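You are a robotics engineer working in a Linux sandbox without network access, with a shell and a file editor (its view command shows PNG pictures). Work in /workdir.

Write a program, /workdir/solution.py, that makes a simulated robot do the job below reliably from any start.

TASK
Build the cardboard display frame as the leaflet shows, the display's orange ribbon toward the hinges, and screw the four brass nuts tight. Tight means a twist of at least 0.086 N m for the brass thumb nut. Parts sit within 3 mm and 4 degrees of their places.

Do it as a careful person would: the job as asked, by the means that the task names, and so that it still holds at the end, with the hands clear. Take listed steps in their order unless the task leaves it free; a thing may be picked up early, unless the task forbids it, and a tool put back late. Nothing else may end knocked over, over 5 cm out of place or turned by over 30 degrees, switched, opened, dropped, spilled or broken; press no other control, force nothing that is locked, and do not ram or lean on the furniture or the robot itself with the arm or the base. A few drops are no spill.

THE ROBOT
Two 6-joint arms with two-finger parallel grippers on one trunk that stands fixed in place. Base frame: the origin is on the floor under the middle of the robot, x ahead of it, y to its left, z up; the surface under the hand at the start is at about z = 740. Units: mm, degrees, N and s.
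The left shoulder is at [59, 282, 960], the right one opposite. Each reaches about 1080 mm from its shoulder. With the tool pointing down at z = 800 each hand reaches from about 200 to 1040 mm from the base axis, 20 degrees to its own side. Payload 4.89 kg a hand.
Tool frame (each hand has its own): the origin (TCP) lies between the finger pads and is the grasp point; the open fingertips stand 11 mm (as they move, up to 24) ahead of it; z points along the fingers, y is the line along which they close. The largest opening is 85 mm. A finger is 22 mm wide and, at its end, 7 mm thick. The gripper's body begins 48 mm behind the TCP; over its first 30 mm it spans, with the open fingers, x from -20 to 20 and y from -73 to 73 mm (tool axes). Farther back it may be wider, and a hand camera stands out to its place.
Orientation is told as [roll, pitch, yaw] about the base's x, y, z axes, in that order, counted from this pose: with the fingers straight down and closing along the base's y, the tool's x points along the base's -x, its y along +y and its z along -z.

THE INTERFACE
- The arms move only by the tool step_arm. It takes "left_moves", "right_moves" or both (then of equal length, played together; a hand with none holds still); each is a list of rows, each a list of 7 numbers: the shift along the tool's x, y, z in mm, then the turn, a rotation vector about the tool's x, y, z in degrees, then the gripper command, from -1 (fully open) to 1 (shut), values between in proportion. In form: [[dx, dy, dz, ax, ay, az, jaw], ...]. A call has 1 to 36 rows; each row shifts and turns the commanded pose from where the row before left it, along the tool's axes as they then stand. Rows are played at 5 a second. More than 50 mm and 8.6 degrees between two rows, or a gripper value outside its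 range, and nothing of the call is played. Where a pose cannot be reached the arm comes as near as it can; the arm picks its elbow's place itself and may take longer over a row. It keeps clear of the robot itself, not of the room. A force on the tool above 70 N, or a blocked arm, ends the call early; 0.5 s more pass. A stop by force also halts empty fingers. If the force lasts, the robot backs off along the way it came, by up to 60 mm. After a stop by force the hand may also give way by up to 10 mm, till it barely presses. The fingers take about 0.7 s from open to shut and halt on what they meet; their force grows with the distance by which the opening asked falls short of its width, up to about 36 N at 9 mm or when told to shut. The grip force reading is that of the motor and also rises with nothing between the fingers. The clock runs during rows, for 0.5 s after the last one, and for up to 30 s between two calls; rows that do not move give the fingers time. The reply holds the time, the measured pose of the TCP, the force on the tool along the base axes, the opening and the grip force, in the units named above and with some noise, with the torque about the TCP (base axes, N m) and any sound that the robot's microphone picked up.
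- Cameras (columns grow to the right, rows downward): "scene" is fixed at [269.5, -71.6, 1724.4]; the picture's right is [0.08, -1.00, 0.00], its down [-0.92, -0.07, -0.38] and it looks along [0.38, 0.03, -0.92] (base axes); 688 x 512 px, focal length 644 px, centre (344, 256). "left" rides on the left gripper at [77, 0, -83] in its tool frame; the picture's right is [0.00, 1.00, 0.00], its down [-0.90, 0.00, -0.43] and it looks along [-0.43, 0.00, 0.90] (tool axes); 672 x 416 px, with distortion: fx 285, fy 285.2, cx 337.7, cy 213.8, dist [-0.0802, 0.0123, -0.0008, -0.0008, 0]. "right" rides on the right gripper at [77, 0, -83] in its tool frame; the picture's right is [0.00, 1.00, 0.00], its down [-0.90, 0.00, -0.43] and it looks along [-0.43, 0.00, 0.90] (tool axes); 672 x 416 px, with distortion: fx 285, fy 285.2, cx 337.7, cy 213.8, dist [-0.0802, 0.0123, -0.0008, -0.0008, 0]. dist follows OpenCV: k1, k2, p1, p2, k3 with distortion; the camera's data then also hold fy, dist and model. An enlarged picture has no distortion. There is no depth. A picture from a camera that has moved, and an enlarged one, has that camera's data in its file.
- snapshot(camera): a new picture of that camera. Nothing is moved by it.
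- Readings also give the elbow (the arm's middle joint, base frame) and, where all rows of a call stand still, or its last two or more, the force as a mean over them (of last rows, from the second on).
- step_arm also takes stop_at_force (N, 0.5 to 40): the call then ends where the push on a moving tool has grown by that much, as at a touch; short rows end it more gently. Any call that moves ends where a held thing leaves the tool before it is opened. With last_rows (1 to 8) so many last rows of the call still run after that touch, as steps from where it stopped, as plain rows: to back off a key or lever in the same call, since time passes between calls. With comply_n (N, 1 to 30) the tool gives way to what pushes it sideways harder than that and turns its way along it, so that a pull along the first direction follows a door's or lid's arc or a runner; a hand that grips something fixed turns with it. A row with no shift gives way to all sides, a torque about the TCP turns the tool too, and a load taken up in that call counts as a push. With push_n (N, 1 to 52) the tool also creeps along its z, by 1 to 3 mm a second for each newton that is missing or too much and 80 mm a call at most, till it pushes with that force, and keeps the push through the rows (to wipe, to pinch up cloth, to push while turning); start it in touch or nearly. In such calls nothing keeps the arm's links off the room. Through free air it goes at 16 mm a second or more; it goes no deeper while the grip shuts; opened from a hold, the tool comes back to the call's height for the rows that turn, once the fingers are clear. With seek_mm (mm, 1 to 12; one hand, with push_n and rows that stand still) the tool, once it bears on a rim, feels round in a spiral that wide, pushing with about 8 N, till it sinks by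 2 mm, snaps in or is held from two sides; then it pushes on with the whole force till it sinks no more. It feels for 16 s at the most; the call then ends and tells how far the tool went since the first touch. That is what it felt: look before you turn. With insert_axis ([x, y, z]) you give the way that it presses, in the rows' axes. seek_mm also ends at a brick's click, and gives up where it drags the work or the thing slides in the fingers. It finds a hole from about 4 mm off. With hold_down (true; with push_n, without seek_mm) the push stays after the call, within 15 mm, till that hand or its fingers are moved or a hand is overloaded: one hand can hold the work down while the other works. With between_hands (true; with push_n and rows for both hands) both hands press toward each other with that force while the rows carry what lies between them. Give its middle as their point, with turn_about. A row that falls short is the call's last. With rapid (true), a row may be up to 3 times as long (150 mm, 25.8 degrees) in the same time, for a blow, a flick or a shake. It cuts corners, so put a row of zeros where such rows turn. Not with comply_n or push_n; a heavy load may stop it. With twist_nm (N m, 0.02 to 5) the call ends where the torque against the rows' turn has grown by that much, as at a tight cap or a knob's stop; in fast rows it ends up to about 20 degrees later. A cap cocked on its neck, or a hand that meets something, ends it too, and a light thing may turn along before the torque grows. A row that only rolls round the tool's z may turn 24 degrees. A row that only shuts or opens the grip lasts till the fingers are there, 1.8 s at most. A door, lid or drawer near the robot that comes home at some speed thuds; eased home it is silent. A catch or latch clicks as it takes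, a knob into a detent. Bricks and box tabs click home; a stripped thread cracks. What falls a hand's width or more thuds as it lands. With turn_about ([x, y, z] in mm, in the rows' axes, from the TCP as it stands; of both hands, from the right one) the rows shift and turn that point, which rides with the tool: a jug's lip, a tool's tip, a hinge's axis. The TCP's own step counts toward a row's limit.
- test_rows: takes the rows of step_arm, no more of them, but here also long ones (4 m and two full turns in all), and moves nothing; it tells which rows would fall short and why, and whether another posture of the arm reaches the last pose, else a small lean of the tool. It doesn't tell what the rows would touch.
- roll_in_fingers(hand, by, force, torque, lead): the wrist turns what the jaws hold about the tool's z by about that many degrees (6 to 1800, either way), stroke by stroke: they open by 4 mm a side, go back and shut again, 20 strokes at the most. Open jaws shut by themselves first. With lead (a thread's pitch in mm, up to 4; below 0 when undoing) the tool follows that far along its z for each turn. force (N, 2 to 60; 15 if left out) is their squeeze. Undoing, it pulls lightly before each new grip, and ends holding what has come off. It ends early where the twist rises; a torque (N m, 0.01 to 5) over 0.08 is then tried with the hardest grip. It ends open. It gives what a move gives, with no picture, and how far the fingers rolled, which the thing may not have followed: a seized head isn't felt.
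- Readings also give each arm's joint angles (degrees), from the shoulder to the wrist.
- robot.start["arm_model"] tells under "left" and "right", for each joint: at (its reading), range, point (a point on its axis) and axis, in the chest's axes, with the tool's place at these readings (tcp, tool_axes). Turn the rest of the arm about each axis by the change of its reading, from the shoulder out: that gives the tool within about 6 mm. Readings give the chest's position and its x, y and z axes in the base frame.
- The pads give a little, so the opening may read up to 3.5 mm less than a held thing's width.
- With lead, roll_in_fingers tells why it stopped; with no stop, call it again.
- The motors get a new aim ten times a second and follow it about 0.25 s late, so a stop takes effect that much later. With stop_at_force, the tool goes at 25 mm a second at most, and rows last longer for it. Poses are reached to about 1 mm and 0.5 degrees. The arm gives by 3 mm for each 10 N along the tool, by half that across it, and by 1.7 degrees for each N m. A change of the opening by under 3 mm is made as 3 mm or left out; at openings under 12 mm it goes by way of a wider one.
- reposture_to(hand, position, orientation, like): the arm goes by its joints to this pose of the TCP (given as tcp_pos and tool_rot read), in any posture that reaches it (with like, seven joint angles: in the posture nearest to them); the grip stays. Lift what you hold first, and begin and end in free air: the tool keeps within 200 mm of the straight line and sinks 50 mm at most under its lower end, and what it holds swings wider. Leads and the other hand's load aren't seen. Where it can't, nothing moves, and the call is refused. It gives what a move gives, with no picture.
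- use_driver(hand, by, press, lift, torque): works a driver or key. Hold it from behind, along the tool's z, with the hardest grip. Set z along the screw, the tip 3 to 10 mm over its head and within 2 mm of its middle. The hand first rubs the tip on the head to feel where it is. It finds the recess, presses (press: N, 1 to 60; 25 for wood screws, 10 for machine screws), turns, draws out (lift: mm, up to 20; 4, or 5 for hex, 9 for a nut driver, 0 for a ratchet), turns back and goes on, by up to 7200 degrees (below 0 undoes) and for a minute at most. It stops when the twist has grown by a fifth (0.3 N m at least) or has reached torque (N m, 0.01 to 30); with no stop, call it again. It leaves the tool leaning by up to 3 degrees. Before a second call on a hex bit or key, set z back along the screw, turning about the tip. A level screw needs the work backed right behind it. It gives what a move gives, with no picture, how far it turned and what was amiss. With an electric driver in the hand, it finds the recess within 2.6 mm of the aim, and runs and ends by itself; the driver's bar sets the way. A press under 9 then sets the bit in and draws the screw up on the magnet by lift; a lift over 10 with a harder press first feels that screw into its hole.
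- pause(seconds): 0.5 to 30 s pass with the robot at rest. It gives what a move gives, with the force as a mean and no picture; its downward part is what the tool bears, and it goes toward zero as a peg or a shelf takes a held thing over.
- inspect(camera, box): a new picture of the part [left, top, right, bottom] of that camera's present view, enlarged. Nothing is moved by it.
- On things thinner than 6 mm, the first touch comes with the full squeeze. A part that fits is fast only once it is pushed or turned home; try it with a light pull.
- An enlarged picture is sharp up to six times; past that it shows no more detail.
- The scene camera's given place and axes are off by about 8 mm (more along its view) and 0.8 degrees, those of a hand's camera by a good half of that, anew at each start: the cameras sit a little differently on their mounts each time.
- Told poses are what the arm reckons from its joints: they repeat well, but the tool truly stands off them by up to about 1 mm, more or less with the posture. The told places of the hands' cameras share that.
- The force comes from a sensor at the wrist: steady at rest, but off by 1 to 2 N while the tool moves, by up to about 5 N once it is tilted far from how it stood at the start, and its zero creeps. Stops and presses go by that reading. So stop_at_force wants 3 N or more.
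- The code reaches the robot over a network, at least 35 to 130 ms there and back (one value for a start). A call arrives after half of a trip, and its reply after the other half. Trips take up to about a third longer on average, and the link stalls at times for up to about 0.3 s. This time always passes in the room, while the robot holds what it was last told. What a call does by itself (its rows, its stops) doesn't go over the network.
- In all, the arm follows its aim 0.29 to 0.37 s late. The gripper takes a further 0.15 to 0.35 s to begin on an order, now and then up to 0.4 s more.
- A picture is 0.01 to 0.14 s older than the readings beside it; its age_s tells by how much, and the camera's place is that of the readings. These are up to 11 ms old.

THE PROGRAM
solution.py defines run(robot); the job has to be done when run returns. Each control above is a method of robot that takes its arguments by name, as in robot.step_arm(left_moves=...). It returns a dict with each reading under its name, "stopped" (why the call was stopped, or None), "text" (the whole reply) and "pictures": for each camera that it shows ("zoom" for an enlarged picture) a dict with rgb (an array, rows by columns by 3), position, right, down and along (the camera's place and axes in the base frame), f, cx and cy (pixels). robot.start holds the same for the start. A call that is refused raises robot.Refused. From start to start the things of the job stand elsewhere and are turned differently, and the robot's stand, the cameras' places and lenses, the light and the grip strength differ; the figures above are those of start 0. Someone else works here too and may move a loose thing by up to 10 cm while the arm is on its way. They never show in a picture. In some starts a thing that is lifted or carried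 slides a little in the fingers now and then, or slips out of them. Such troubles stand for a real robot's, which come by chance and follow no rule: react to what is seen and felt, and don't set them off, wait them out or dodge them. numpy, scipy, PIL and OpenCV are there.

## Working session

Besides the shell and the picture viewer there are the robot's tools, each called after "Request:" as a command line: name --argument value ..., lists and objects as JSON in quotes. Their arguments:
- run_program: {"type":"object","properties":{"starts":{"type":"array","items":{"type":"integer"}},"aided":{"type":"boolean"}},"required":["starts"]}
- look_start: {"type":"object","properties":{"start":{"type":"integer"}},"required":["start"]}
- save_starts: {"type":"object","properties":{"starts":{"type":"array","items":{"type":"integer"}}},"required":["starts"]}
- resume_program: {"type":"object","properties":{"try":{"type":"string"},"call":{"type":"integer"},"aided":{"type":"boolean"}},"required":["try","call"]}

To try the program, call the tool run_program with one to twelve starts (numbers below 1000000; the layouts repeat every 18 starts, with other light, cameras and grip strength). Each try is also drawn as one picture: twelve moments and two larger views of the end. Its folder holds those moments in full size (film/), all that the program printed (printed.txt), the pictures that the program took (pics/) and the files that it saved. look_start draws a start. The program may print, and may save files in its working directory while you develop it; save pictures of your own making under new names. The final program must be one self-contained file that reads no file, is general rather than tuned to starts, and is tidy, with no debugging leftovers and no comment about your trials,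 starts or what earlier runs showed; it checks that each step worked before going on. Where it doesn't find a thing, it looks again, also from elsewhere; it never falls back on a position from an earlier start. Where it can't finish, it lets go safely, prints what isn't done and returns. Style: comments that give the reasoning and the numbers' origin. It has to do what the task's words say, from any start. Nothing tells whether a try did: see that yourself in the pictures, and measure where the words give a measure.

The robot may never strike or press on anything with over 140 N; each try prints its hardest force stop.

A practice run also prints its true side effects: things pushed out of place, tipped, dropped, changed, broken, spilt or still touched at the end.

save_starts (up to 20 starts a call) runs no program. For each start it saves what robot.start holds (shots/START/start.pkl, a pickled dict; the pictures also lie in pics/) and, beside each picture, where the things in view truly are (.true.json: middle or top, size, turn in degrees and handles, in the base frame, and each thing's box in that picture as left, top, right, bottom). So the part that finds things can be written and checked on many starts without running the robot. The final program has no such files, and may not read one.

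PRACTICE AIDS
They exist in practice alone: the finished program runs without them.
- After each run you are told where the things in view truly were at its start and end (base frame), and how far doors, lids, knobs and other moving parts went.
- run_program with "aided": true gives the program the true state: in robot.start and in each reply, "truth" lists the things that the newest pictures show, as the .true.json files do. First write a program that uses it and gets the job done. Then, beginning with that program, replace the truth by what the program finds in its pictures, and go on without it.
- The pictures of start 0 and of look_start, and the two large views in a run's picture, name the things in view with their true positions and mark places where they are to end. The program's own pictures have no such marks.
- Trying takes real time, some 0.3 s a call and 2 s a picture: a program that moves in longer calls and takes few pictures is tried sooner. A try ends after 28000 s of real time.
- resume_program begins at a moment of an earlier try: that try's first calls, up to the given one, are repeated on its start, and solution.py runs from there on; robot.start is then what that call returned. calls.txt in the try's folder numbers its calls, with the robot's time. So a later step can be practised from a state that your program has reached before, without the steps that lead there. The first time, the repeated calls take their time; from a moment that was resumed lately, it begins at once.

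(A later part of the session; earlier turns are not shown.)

View /workdir/view/a.png

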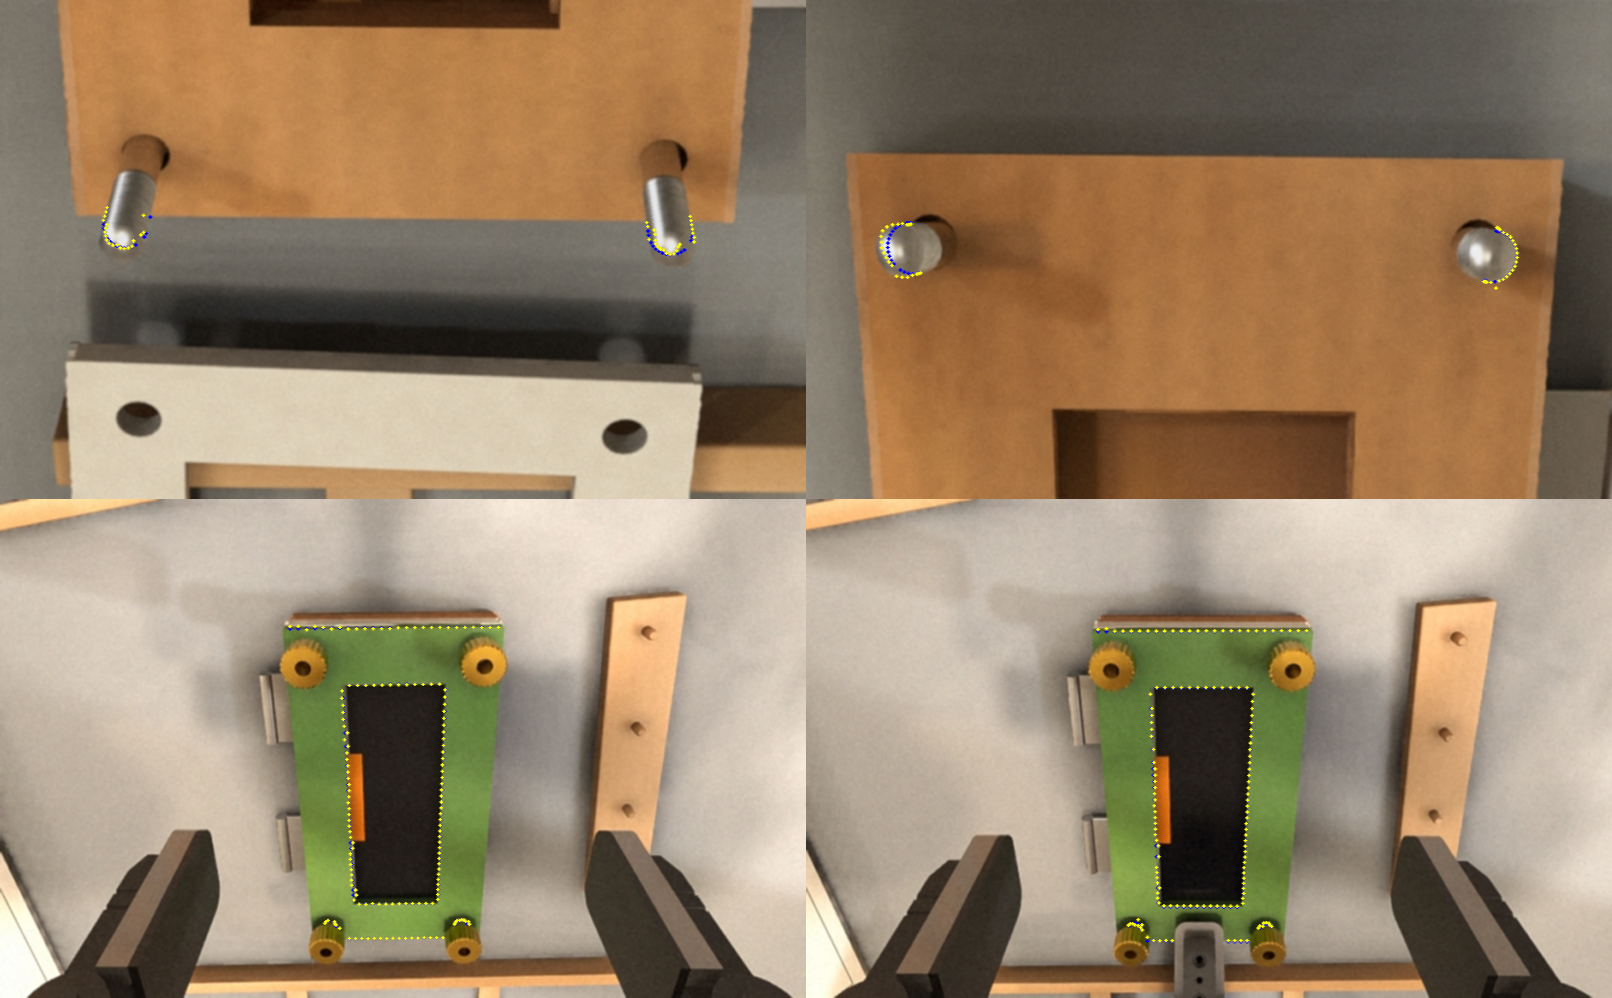

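```bash
cd /workdir && wc -l src/*.py && cat src/a_head.py src/b_vision.py
```

```text
  106 src/a_head.py
  462 src/b_vision.py
  274 src/c_arm.py
  210 src/d_bench.py
  227 src/e_layers.py
  387 src/f_nuts.py
 1666 total
"""Builds the cardboard display frame and screws its four thumb nuts tight.

The leaflet's order is kept: two brown spacers on the back plate's studs, the display with its
ribbon toward the hinges, two white frames, the green bezel, four nuts. The scene camera tells
roughly where things lie; all that is touched is first measured by the hand's own camera.
Lengths are in mm, angles in degrees. The parts' sizes are measured from enlarged pictures.
"""

import itertools
from collections import namedtuple
from contextlib import suppress
from functools import cached_property

import cv2
import numpy as np
from scipy import fft, ndimage
from scipy.spatial.transform import Rotation

TABLE_Z = 740.0
UP = np.array([0.0, 0.0, 1.0])
TOOL_DOWN = np.diag([-1.0, 1.0, -1.0])
FULL_OPEN = 85.0


CLOCK, SHOT = [0.0], [0]  #D
LOG, say = [], print  #D
def log(*words): LOG or LOG.append(open("log.txt", "w")); say("%.0f/%d" % (CLOCK[0], SHOT[0]), *words, file=LOG[0], flush=True)  #D
def print(*words): log("PRINT", *words); "Noticed" in str(words) or say(*words)  #D
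def fmt(T): return "%s yaw %.2f tilt %.2f" % (T[:3, 3].round(2), yaw_of(T), tilt_of(T))  #D
np.set_printoptions(suppress=True, linewidth=200)  #D
class Trouble(Exception):
    """A step did not work; the text says what was seen or felt."""


# ---------------------------------------------------------------- poses (4 x 4 matrices)

def unit(v):
    return v / np.linalg.norm(v, axis=-1, keepdims=True)


def wrap(angle, period=360.0):
    return (angle + period / 2) % period - period / 2


def heading(yaw):
    return np.stack([np.cos(np.radians(yaw)), np.sin(np.radians(yaw)), np.zeros_like(yaw, float)], -1)


def turn(rotvec):
    return cv2.Rodrigues(np.radians(np.asarray(rotvec, float)))[0]


def rotvec_of(rotation):
    return Rotation.from_matrix(rotation).as_rotvec(degrees=True)


def pose(position=(0, 0, 0), rotation=None):
    result = np.eye(4)
    result[:3, 3] = position
    if rotation is not None:
        result[:3, :3] = rotation
    return result


def flat_pose(position, yaw):
    return pose(position, turn([0, 0, yaw]))


def nudge(six):
    """The pose of a shift (first three) and a rotation vector (last three)."""
    return pose(six[:3], turn(six[3:]))


def inverse(frame):
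    return pose(-frame[:3, :3].T @ frame[:3, 3], frame[:3, :3].T)


def carry(frame, points):
    return np.asarray(points, float) @ frame[:3, :3].T + frame[:3, 3]


def raised(frame, height):
    return pose([0, 0, height]) @ frame


def yaw_of(frame):
    return np.degrees(np.arctan2(frame[1, 0], frame[0, 0]))


def tilt_of(frame):
    return np.degrees(np.arccos(np.clip(frame[2, 2], -1, 1)))


def gap(a, b):
    """Distance and angle between two poses."""
    return np.linalg.norm(a[:3, 3] - b[:3, 3]), np.linalg.norm(rotvec_of(a[:3, :3].T @ b[:3, :3]))


def level_gap(a, b):
    return np.linalg.norm(a[:2, 3] - b[:2, 3])


def tool_axes(yaw, lean=0.0, roll=0.0):
    """Fingers down; a positive lean, about the closing line, lifts the camera's side."""
    return turn([0, 0, yaw]) @ TOOL_DOWN @ turn([0, lean, 0]) @ turn([roll, 0, 0])


# ---------------------------------------------------------------- pictures

def yellowness(rgb):
    """About 0.2 on the table, up to 0.9 on wood and card, from 1.2 on brass.

    Where brass mirrors the lamp it burns out to white; that counts as brass too.
    """
    r, g, b = np.moveaxis(np.maximum(rgb, 0.0) + 2.0, -1, 0)
    glare = np.clip((np.minimum(r, g) - 195.0) / 35.0, 0.0, 1.0)
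    return np.minimum(0.5 * np.log(r * g / b ** 2) + 1.2 * glare, 1.4).astype(np.float32)


class View:
    """An enlarged picture: a plain pinhole view with its camera's pose."""

    def __init__(self, picture, correction=np.eye(4)):
        self.rgb = cv2.GaussianBlur(np.asarray(picture["rgb"], np.float32), (0, 0), 0.7)
        axes = np.array([picture["right"], picture["down"], picture["along"]], float).T
        self.told = pose(picture["position"], Rotation.from_matrix(axes).as_matrix())
        self.camera = self.told @ correction
        self.f = picture["f"]
        # The given centre counts from the pixels' corner, array indices from their middle.
        self.centre = np.array([picture["cx"], picture["cy"]]) - 0.5
        # On a log scale an edge is as strong in shade as in light.
        self.log = np.log(self.rgb + 12.0)

    @property
    def eye(self):
        return self.camera[:3, 3]

    @cached_property
    def nut_cues(self):
        """Yellowness, which falls at a nut's contour, and brightness, which falls at its bore."""
        return cv2.GaussianBlur(np.dstack([yellowness(self.rgb), self.log[..., :2].mean(-1)]), (0, 0), 1.0)

    def project(self, points, camera=None):
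        camera = self.camera if camera is None else camera
        q = (np.asarray(points, float) - camera[:3, 3]) @ camera[:3, :3]
        return self.centre + self.f * q[..., :2] / np.maximum(q[..., 2:], 1.0)

    def holds(self, pixels, margin=1.0):
        size = np.array(self.rgb.shape[1::-1])
        return np.all((pixels >= margin) & (pixels <= size - 1 - margin), axis=-1)

    def shows(self, points):
        return self.holds(self.project(points), 3.0)

    @staticmethod
    def sample(image, pixels):
        grid = np.asarray(pixels, np.float32).reshape(len(pixels), -1, 2)
        values = cv2.remap(image, grid[..., 0], grid[..., 1], cv2.INTER_LINEAR, borderMode=cv2.BORDER_REPLICATE)
        return values.reshape(np.shape(pixels)[:-1] + image.shape[2:])


class Plan:
    """A level square around a point as the views show it from straight above, on a regular grid."""

    def __init__(self, views, middle, half, cell):
        self.cell = cell
        steps = np.arange(-half, half + cell / 2, cell)
        self.points = middle + np.stack(np.meshgrid(steps, steps, [0.0], indexing="ij"), -1)[:, :, 0]
        self.seen = np.zeros(self.points.shape[:2], bool)
        self.rgb = np.zeros(self.seen.shape + (3,), np.float32)
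        self.slopes = np.zeros(self.seen.shape + (2, 3), np.float32)
        for view in views:
            pixels = view.project(self.points)
            fresh = view.holds(pixels, 3) & ~self.seen
            if not fresh.any():
                continue
            # Each view is smoothed to the grid and differenced alone, so seams make no edges.
            size = view.f * cell / np.linalg.norm(self.points[fresh].mean(0) - view.eye)
            rgb = view.sample(cv2.GaussianBlur(view.rgb, (0, 0), max(0.3, 0.4 * size)), pixels)
            self.slopes[fresh] = np.stack(np.gradient(np.log(rgb + 12.0), axis=(0, 1)), -2)[fresh]
            self.rgb[fresh] = rgb[fresh]
            self.seen |= fresh

    @cached_property
    def directions(self):
        """Edge directions as complex numbers of twice the angle, of length 1 on any clear edge."""
        field = ((self.slopes[..., 0, :] + 1j * self.slopes[..., 1, :]) ** 2).mean(-1)
        return ndimage.gaussian_filter(field / (np.abs(field) + 0.035 ** 2), 0.7).astype(np.complex64)

    def ring(self, inner, outer):
        """Weights of a mean over a ring, and the offsets that they belong to as complex numbers."""
        count = int(outer / self.cell)
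        x, y = self.cell * np.mgrid[-count:count + 1, -count:count + 1]
        weights = (np.hypot(x, y) >= inner) & (np.hypot(x, y) <= outer)
        return weights / weights.sum(), x + 1j * y

    def ring_mean(self, image, inner, outer):
        return cv2.filter2D(image, -1, self.ring(inner, outer)[0])

    def roundness(self, radius):
        """Near 1 at the middle of a circular edge of that radius."""
        weights, offsets = self.ring(radius - 0.9, radius + 0.9)
        stencil = weights * np.exp(2j * np.angle(offsets))
        return sum(cv2.filter2D(part(self.directions).copy(), -1, part(stencil).copy()) for part in (np.real, np.imag))

    def clutter(self):
        """Where the plan shows anything but the bare table, whose colour is the commonest one."""
        log = np.log(self.rgb + 12.0)
        odd = log - np.median(log[self.seen], axis=0)
        shade = odd.mean(-1, keepdims=True)
        edges = np.sqrt((self.slopes ** 2).sum(-2).mean(-1)) / self.cell
        return ~self.seen | (np.abs(odd - shade).max(-1) > 0.11) | (np.abs(shade[..., 0]) > 0.7) | (edges > 0.07)

    def peaks(self, score, least):
        """Indices of the local best scores, 7 mm or more apart, best first."""
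        tops = np.argwhere((score == ndimage.maximum_filter(score, int(14 / self.cell))) & (score > least))
        return sorted(map(tuple, tops), key=lambda index: -score[index])


# ---------------------------------------------------------------- fitting shapes to edges

# Found edges: their points in the shape's frame, their pixels, the picture's normals there in mm
# per pixel, and the number that could have been found.
Edges = namedtuple("Edges", "points pixels normals possible")


class Sections:
    """Short picture lines across a shape's edges. Each row of the shape holds an edge point,
    the direction from which the line comes, and the direction of the edge."""

    def __init__(self, view, rows, frame, reach):
        self.view, self.points = view, rows[:, 0]
        self.at = view.project(carry(frame, self.points))
        self.along = view.project(carry(frame, self.points + 0.3 * rows[:, 2])) - self.at
        out = view.project(carry(frame, self.points - rows[:, 1])) - self.at
        normal = unit(self.along[:, ::-1] * [1, -1] + 1e-9)
        scale = (out * normal).sum(1)
        self.normal, self.scale = normal * np.sign(scale)[:, None], np.abs(scale) + 1e-6
        half = np.clip(reach * self.scale, 2.5, 60.0)
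        self.steps = np.arange(-np.ceil(half.max()) - 2, np.ceil(half.max()) + 2.1, 0.5)
        self.lines = self.at[:, None] + self.steps[:, None] * self.normal[:, None]
        self.usable = (np.abs(self.steps) <= half[:, None]) & view.holds(self.lines, 3)

    def profiles(self, image):
        return sum(self.view.sample(image, self.lines + k * self.along[:, None]) for k in (-1, 0, 1)) / 3

    def edges(self, found, index, slope):
        """The edges at the crest of the slope next to each index, to a fraction of a pixel."""
        rows = np.flatnonzero(found)
        nearby = np.clip(index[rows, None] + np.arange(-2, 3), 1, len(self.steps) - 2)
        index = nearby[np.arange(len(rows)), slope[rows[:, None], nearby].argmax(1)]
        left, middle, right = (slope[rows, index + k] for k in (-1, 0, 1))
        offset = self.steps[index] + np.clip(0.25 * (left - right) / np.minimum(left - 2 * middle + right, -1e-6), -0.3, 0.3)
        return Edges(self.points[rows], self.at[rows] + offset[:, None] * self.normal[rows],
                     self.normal[rows] / self.scale[rows, None], self.view.holds(self.at, 3).sum())


def has_colour(rgb, colour):
    """Loose tests on colour ratios, which hold under any of the room's lights."""
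    r, g, b = np.moveaxis(np.maximum(rgb, 0.0) + 6.0, -1, 0)
    tests = {"brown": (r > 1.2 * g) & (g > 1.15 * b) & (r > 1.65 * b) & (r > 35),
             "orange": (r > 1.45 * g) & (r > 2.3 * b) & (r > 55),
             "green": (g > 1.05 * r) & (g > 1.3 * b),
             "white": (r < 1.65 * b) & (g < 1.1 * r) & (g > 0.95 * b) & (g > 60),
             "black": (r < 1.9 * b)}
    return np.select([np.asarray(colour) == name for name in tests], list(tests.values()), True)


def first_steps(sections, colour):
    """The first clear step that leaves the colour: a top face's own border, not its side wall's."""
    profile = sections.profiles(sections.view.rgb)
    slope = 2 * np.sqrt((np.gradient(np.log(profile + 12.0), axis=1) ** 2).mean(-1))
    peak = (slope >= np.roll(slope, 1, 1)) & (slope > np.roll(slope, -1, 1)) & sections.usable
    peak &= has_colour(np.roll(profile, 4, axis=1), colour)
    peak &= (slope > 0.028) & (slope > 0.35 * (slope * peak).max(1, keepdims=True))
    # The log scale draws a blurred edge toward its dark side; plain brightness tells its place.
    return sections.edges(peak.any(1), peak.argmax(1), np.sqrt((np.gradient(profile, axis=1) ** 2).mean(-1)))


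def edge_misfit(view, frame, edges, camera=None):
    return ((view.project(carry(frame, edges.points), camera) - edges.pixels) * edges.normals).sum(1)


def solve(misfit, softness, prior, rounds=4):
    """Gauss-Newton from zero. misfit gives measurements, of which stray ones count for little
    (Cauchy weights), and conditions that always count."""
    x = np.zeros(len(prior))
    for _ in range(rounds):
        measured, wanted = misfit(x)
        residual = np.concatenate([measured, wanted])
        weight = np.concatenate([1 / (1 + (measured / softness) ** 2), np.ones(len(wanted))])
        jacobian = np.stack([(np.concatenate(misfit(x + 0.01 * step)) - residual) / 0.01 for step in np.eye(len(x))], 1)
        normal = jacobian.T @ (jacobian * weight[:, None]) + np.diag(prior + 1e-4)
        x = x - np.linalg.solve(normal, jacobian.T @ (weight * residual) + prior * x)
    return x


def lies_level(frame):
    return 8.0 * np.degrees(frame[:2, 2])


def fit(views, shape, frame, reaches=None, conditions=None):
    """Draws the shape's pose onto its edges, sought within ever shorter reaches (mm).
    Gives the pose and the share of the edges in view that agree with it."""
    for reach in reaches or shape.reaches:
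        found = [shape.edges(view, frame, reach) for view in views]
        if sum(len(edges.points) for edges in found) < 15:
            return frame, 0.0

        def misfit(x, start=frame, found=found):
            moved = start @ nudge(x)
            measured = np.concatenate([edge_misfit(view, moved, edges) for view, edges in zip(views, found)])
            return measured, conditions(moved) if conditions else np.zeros(0)

        frame = frame @ nudge(solve(misfit, max(0.15 * reach, shape.roughness), reach * shape.caution))
    agreed = sum((np.abs(edge_misfit(view, frame, edges)) < shape.roughness + 0.1 + 0.4 * np.linalg.norm(edges.normals, axis=1)).sum()
                 for view, edges in zip(views, found))
    return frame, agreed / max(sum(edges.possible for edges in found), shape.least_edges)


# ---------------------------------------------------------------- the flat parts

HOLES = np.array([[68.0, 31.0, 0.0], [68.0, -31.0, 0.0], [-68.0, -31.0, 0.0], [-68.0, 31.0, 0.0]])
STUD_TOP = 26.0


def rectangle_edges(half_x, half_y, face_inside, centre=(0.0, 0.0), spacing=3.0):
    rows = []
    for axis, sign in itertools.product((0, 1), (-1, 1)):
        half = (half_x, half_y)
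        reach = half[1 - axis] - 2.5
        for along in np.linspace(-reach, reach, int(2 * reach / spacing) + 1):
            point, inward = np.array([*centre, 0.0]), np.zeros(3)
            point[axis] += sign * half[axis]
            point[1 - axis] += along
            inward[axis] = -sign if face_inside else sign
            rows.append([point, inward, np.cross(UP, inward)])
    return np.array(rows)


def circle_edges(centre, radius, count, face_inside):
    out = heading(np.arange(count) * 360.0 / count)
    return np.stack([centre + radius * out, -out if face_inside else out, np.cross(UP, out)], 1)


def grid_points(xs, ys):
    return np.array([[x, y, 0.0] for x in xs for y in ys])


class Part:
    """A flat part. Its frame lies in the middle of its top face, x along its length.

    groups are edge rows with their face's colour and the range of reaches that they are good for;
    faces are points with the colour that they show.
    """

    reaches = (6.0, 4.0, 2.0, 1.2, 0.8)
    roughness = 0.12
    # Height and tilt are held back while the edges are still uncertain.
    caution = 0.02 * np.array([0, 0, 1, 1, 1, 0])

    def __init__(self, name, half, thickness, groups, faces, period=180.0, least_share=0.6):
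        self.name, self.half, self.thickness, self.faces = name, np.array(half), thickness, faces
        self.period, self.least_share = period, least_share
        self.rows = np.concatenate([rows for rows, _, _ in groups])
        self.colour = np.concatenate([[colour] * len(rows) for rows, colour, _ in groups])
        self.ranges = np.concatenate([[span] * len(rows) for rows, _, span in groups])
        self.corners = grid_points((-half[0], half[0]), (-half[1], half[1]))
        self.least_edges = 0.6 * (self.ranges[:, 0] == 0).sum()

    def edges(self, view, frame, reach):
        good = (self.ranges[:, 0] <= reach) & (reach <= self.ranges[:, 1])
        return first_steps(Sections(view, self.rows[good], frame, reach), self.colour[good, None])

    def shows_faces(self, views, frame):
        for points, colour in self.faces:
            pixels = [view.project(carry(frame, points)) for view in views]
            right = [view.holds(at) & has_colour(view.sample(view.rgb, at), colour) for view, at in zip(views, pixels)]
            if np.any(right, axis=0).mean() < 0.65:
                return False
        return True

    def matches(self, plan, count):
        """The poses at which the outline best meets the plan's edge directions."""
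        size = plan.seen.shape[0]
        shape = [fft.next_fast_len(size + int(self.half[0] / plan.cell))] * 2
        field = fft.fft2(plan.directions, shape)
        points, normals = (self.rows[self.ranges[:, 1] > 3, k] @ [1, 1j, 0] for k in (0, 1))
        best, best_yaw = np.full((size, size), -1.0, np.float32), np.zeros((size, size))
        for yaw in np.arange(0.0, self.period, 3.0):
            spin = np.exp(1j * np.radians(yaw))
            cells = points * spin / plan.cell
            stencil = np.zeros(shape, np.complex64)
            np.add.at(stencil, (np.rint(cells.real).astype(int), np.rint(cells.imag).astype(int)), (normals * spin) ** 2)
            score = fft.ifft2(field * np.conj(fft.fft2(stencil))).real[:size, :size] / len(points)
            best_yaw[score > best] = yaw
            best = np.maximum(best, score)
        return [flat_pose(plan.points[index], best_yaw[index]) for index in plan.peaks(best, 0.15)[:count]]

    def confirm(self, views, guess, reaches=None, conditions=None):
        """The part's pose near the guess and the share of its edges, which is 0 if it is not there."""
        views = [view for view in views if view.shows(carry(guess, self.rows[:, 0])).any()]
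        frame, share = fit(views, self, guess, reaches, conditions)
        return frame, share * (share > self.least_share and self.shows_faces(views, frame))

    def search(self, views, plan, count=6):
        """All such parts in the plan, the clearest first."""
        found = []
        for frame, share in sorted((self.confirm(views, guess) for guess in self.matches(plan, count)), key=lambda result: -result[1]):
            if share and all(level_gap(frame, other) > 30.0 for other in found):
                found.append(frame)
        return found

    def sight(self, view, guess, radius):
        """Yields the parts of this kind that one view shows near the guess, level or aslant."""
        for height in (0.0, 14.0, -12.0):
            plan = Plan([view], guess[:3, 3] + height * UP, radius + 85.0, 1.5)
            for match, slant in itertools.product(self.matches(plan, 3), ((0, 0), (0, 10), (0, -10), (16, 0), (-16, 0))):
                frame, share = self.confirm([view], match @ nudge([0, 0, 0, *slant, 0]), (8.0, 6.0) + self.reaches)
                if share and level_gap(frame, guess) < radius:
                    yield frame


def sheet(name, colour, window):
    """The long outer edges carry a 1 mm strip of flutes, so they serve the rough fit alone."""
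    outline = rectangle_edges(77.0, 40.0, True)
    ends = outline[:, 1, 0] != 0
    holes = np.concatenate([circle_edges(hole, 2.75, 16, False) for hole in HOLES])
    bars = np.concatenate([grid_points(np.linspace(-55, 55, 8), (-32, 32)), grid_points((-69, 69), (-16, 0, 16))])
    return Part(name, (77.0, 39.0), 3.6,
                [(outline[ends], colour, (0, 9)), (outline[~ends], colour, (3, 9)),
                 (rectangle_edges(*window, False), colour, (0, 9)), (holes, colour, (0, 2))], [(bars, colour)])


def display_edges():
    screen = rectangle_edges(57.0, 20.0, True, centre=(0.0, -1.0), spacing=2.0)
    screen = screen[(screen[:, 0, 1] < 0) | (np.abs(screen[:, 0, 0]) > 25.0)]
    ribbon = rectangle_edges(22.1, 5.2, True, centre=(0.0, 18.9), spacing=2.0)
    return [(screen, "black", (0, 9)), (ribbon, "orange", (0, 4))]


SPACER = sheet("brown spacer", "brown", (50.0, 18.0))
FRAME = sheet("white frame", "white", (61.2, 25.2))
BEZEL = sheet("green bezel", "green", (55.0, 19.5))
PLATE = Part("back plate", (77.0, 40.0), 6.0, [(rectangle_edges(77.0, 40.0, True, spacing=2.0), "brown", (0, 9))],
             [(grid_points(np.linspace(-42, 42, 6), np.linspace(-14, 14, 5)), "brown")])
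STACK = Part("stack", (77.0, 39.5), None, [(rectangle_edges(77.0, 39.5, True, spacing=2.0), "any", (0, 9))], [], least_share=0.4)
DISPLAY = Part("display", (60.0, 24.0), 14.0, display_edges(),
               [(grid_points(np.linspace(-16, 16, 5), (17, 21)), "orange"),
                (grid_points(np.linspace(-48, 48, 7), (-14, -4, 6)), "black")], period=360.0, least_share=0.45)


class Studs:
    """The round tips of studs, 5 mm across, in the plate's frame."""

    reaches = (2.2, 1.5, 1.0, 0.6, 0.4)
    roughness = 0.08
    caution = Part.caution

    def __init__(self, places):
        self.tips = places + STUD_TOP * UP
        self.least_edges = 20 * len(places)

    def edges(self, view, frame, reach):
        eye, rows = carry(inverse(frame), view.eye), []
        for centre in self.tips - 2.5 * UP:
            sight = unit(centre - eye)
            up = unit(UP - sight[2] * sight)
            side = np.cross(sight, up)
            for angle in np.radians(np.linspace(-90, 90, 19)):
                out = np.cos(angle) * up + np.sin(angle) * side
                rows.append([centre + 2.5 * out, out, np.cross(sight, out)])
            rows += [[centre - depth * UP + 2.5 * out, out, up] for depth in (0.8, 1.6, 2.4) for out in (-side, side)]
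        return first_steps(Sections(view, np.array(rows), frame, reach), "any")


def hinge_contrast(views, plate):
    """How much more edge there is where the hinges belong (two 32 mm leaves on the +y side)
    than beside them, as a ratio."""
    def edge_strength(xs):
        points = carry(plate, grid_points(xs, np.arange(44.0, 56.0, 0.5)) - 3.0 * UP)
        view = max(views, key=lambda view: view.shows(points).sum())
        across = view.sample(view.log, view.project(points)).reshape(len(xs), -1, 3)
        return np.median(np.abs(np.diff(across, axis=1)).sum((1, 2)))

    leaves = min(edge_strength(sign * np.arange(23.0, 50.0, 2.0)) for sign in (-1, 1))
    return leaves / (edge_strength(np.arange(-14.0, 15.0, 2.0)) + 0.3)


# ---------------------------------------------------------------- the nuts

NUT_RADIUS = 8.0
NUT_PITCH = 0.8
NUT_TOP, NUT_BOTTOM = 4.5, -7.5


class Nut:
    """A knurl 16 mm across and 9 mm high on a collar 10.6 mm across and 3 mm high. Its frame lies
    in the knurl's middle, z away from the collar."""

    name = "nut"
    reaches = (2.5, 1.5, 1.0, 0.7)
    roughness = 0.25
    caution = np.array([0, 0, 0, 0.002, 0.002, 10.0])
    least_edges = 50
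    # Radius of the side, radius of the chamfered rims, lower and upper end.
    bodies = ((7.95, 7.6, -4.4, 4.4), (5.3, 5.2, NUT_BOTTOM, -4.5))

    @staticmethod
    def contour(eye, side, rim, low, high):
        """Of a cylinder: its rims where just one of face and side is in view, and two side lines."""
        rows = []
        for z, face_seen in ((low, eye[2] < low), (high, eye[2] > high)):
            circle = circle_edges(z * UP, rim, 48, True)
            rows += list(circle[(-circle[:, 1] @ eye > rim) != face_seen])
        distance = np.hypot(eye[0], eye[1])
        if distance > 2 * side:
            for out in heading(np.degrees(np.arctan2(eye[1], eye[0]) + np.array([-1, 1]) * np.arccos(side / distance))):
                rows += [[side * out + z * UP, -out, UP] for z in np.arange(low + 1.2, high - 1.0, 1.5)]
        return np.array(rows)

    def edges(self, view, frame, reach):
        eye = carry(inverse(frame), view.eye)
        contours = [self.contour(eye, *body) for body in self.bodies]
        pixels = [view.project(carry(frame, rows[:, 0])).astype(np.float32) for rows in contours]
        hulls = [cv2.convexHull(at) for at in pixels]
        rows = np.concatenate([rows[[cv2.pointPolygonTest(hull, point.tolist(), False) < 0 for point in at]]
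                               for rows, at, hull in zip(contours, pixels, hulls[::-1])])
        outer = len(rows)
        if abs(unit(eye)[2]) > 0.3:
            # On the collar's side the bore begins 0.7 mm down, under a countersink.
            bore = circle_edges(UP * (NUT_TOP if eye[2] > 0 else NUT_BOTTOM + 0.7), 2.85, 32, False)
            rows = np.concatenate([rows, bore])
        sections = Sections(view, rows, frame, reach)
        cues = sections.profiles(view.nut_cues)
        fall = -np.gradient(np.concatenate([cues[:outer, :, 0], cues[outer:, :, 1]]), axis=1) * sections.usable
        return sections.edges(fall.max(1) > 0.012, fall.argmax(1), fall)

    @staticmethod
    def spots(plan):
        """Places that may be nuts: brass patches of that size with no brass around them, and, as
        glare can bleach a nut's top, rings of that size around a darker bore."""
        brass = np.clip((yellowness(plan.rgb) - 0.8) / 0.4, 0.0, 1.0)
        patch = ndimage.gaussian_filter(plan.ring_mean(brass, 0.0, 7.5) - 2.0 * plan.ring_mean(brass, 13.0, 17.0), 2.0 / plan.cell)
        light = plan.rgb.mean(-1)
        ring = plan.roundness(7.7) * (plan.ring_mean(light, 0.0, 2.0) < 0.8 * plan.ring_mean(light, 4.0, 6.5))
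        return [plan.points[index] for index in plan.peaks(np.maximum(patch, ring), 0.55)]

    def find_pose(self, views, middle):
        """Tries each way a nut can lie: upright, upside down, on its side, on collar and knurl."""
        rests = [(0, 0), (180, 0)] + list(itertools.product((49, 90), range(0, 360, 45)))
        fits = []
        for tilt, azimuth in rests:
            fits.append(fit(views, self, pose(middle, turn(tilt * heading(azimuth))), (3.5,) + self.reaches))
            if len(fits) >= 2 and max(share for _, share in fits) > 0.85:
                break
        return max(fits, key=lambda result: result[1])


NUT = Nut()


def crossing(eyes, points):
    """The point nearest to the rays from the eyes through the points, and how far they miss it."""
    across = [np.eye(3) - np.outer(ray, ray) for ray in unit(np.array(points) - eyes)]
    point = np.linalg.solve(sum(across) + 1e-6 * np.eye(3), sum(a @ eye for a, eye in zip(across, eyes)) + 1e-6 * np.array(points[0]))
    return point, max(np.linalg.norm(a @ (point - eye)) for a, eye in zip(across, eyes))
```

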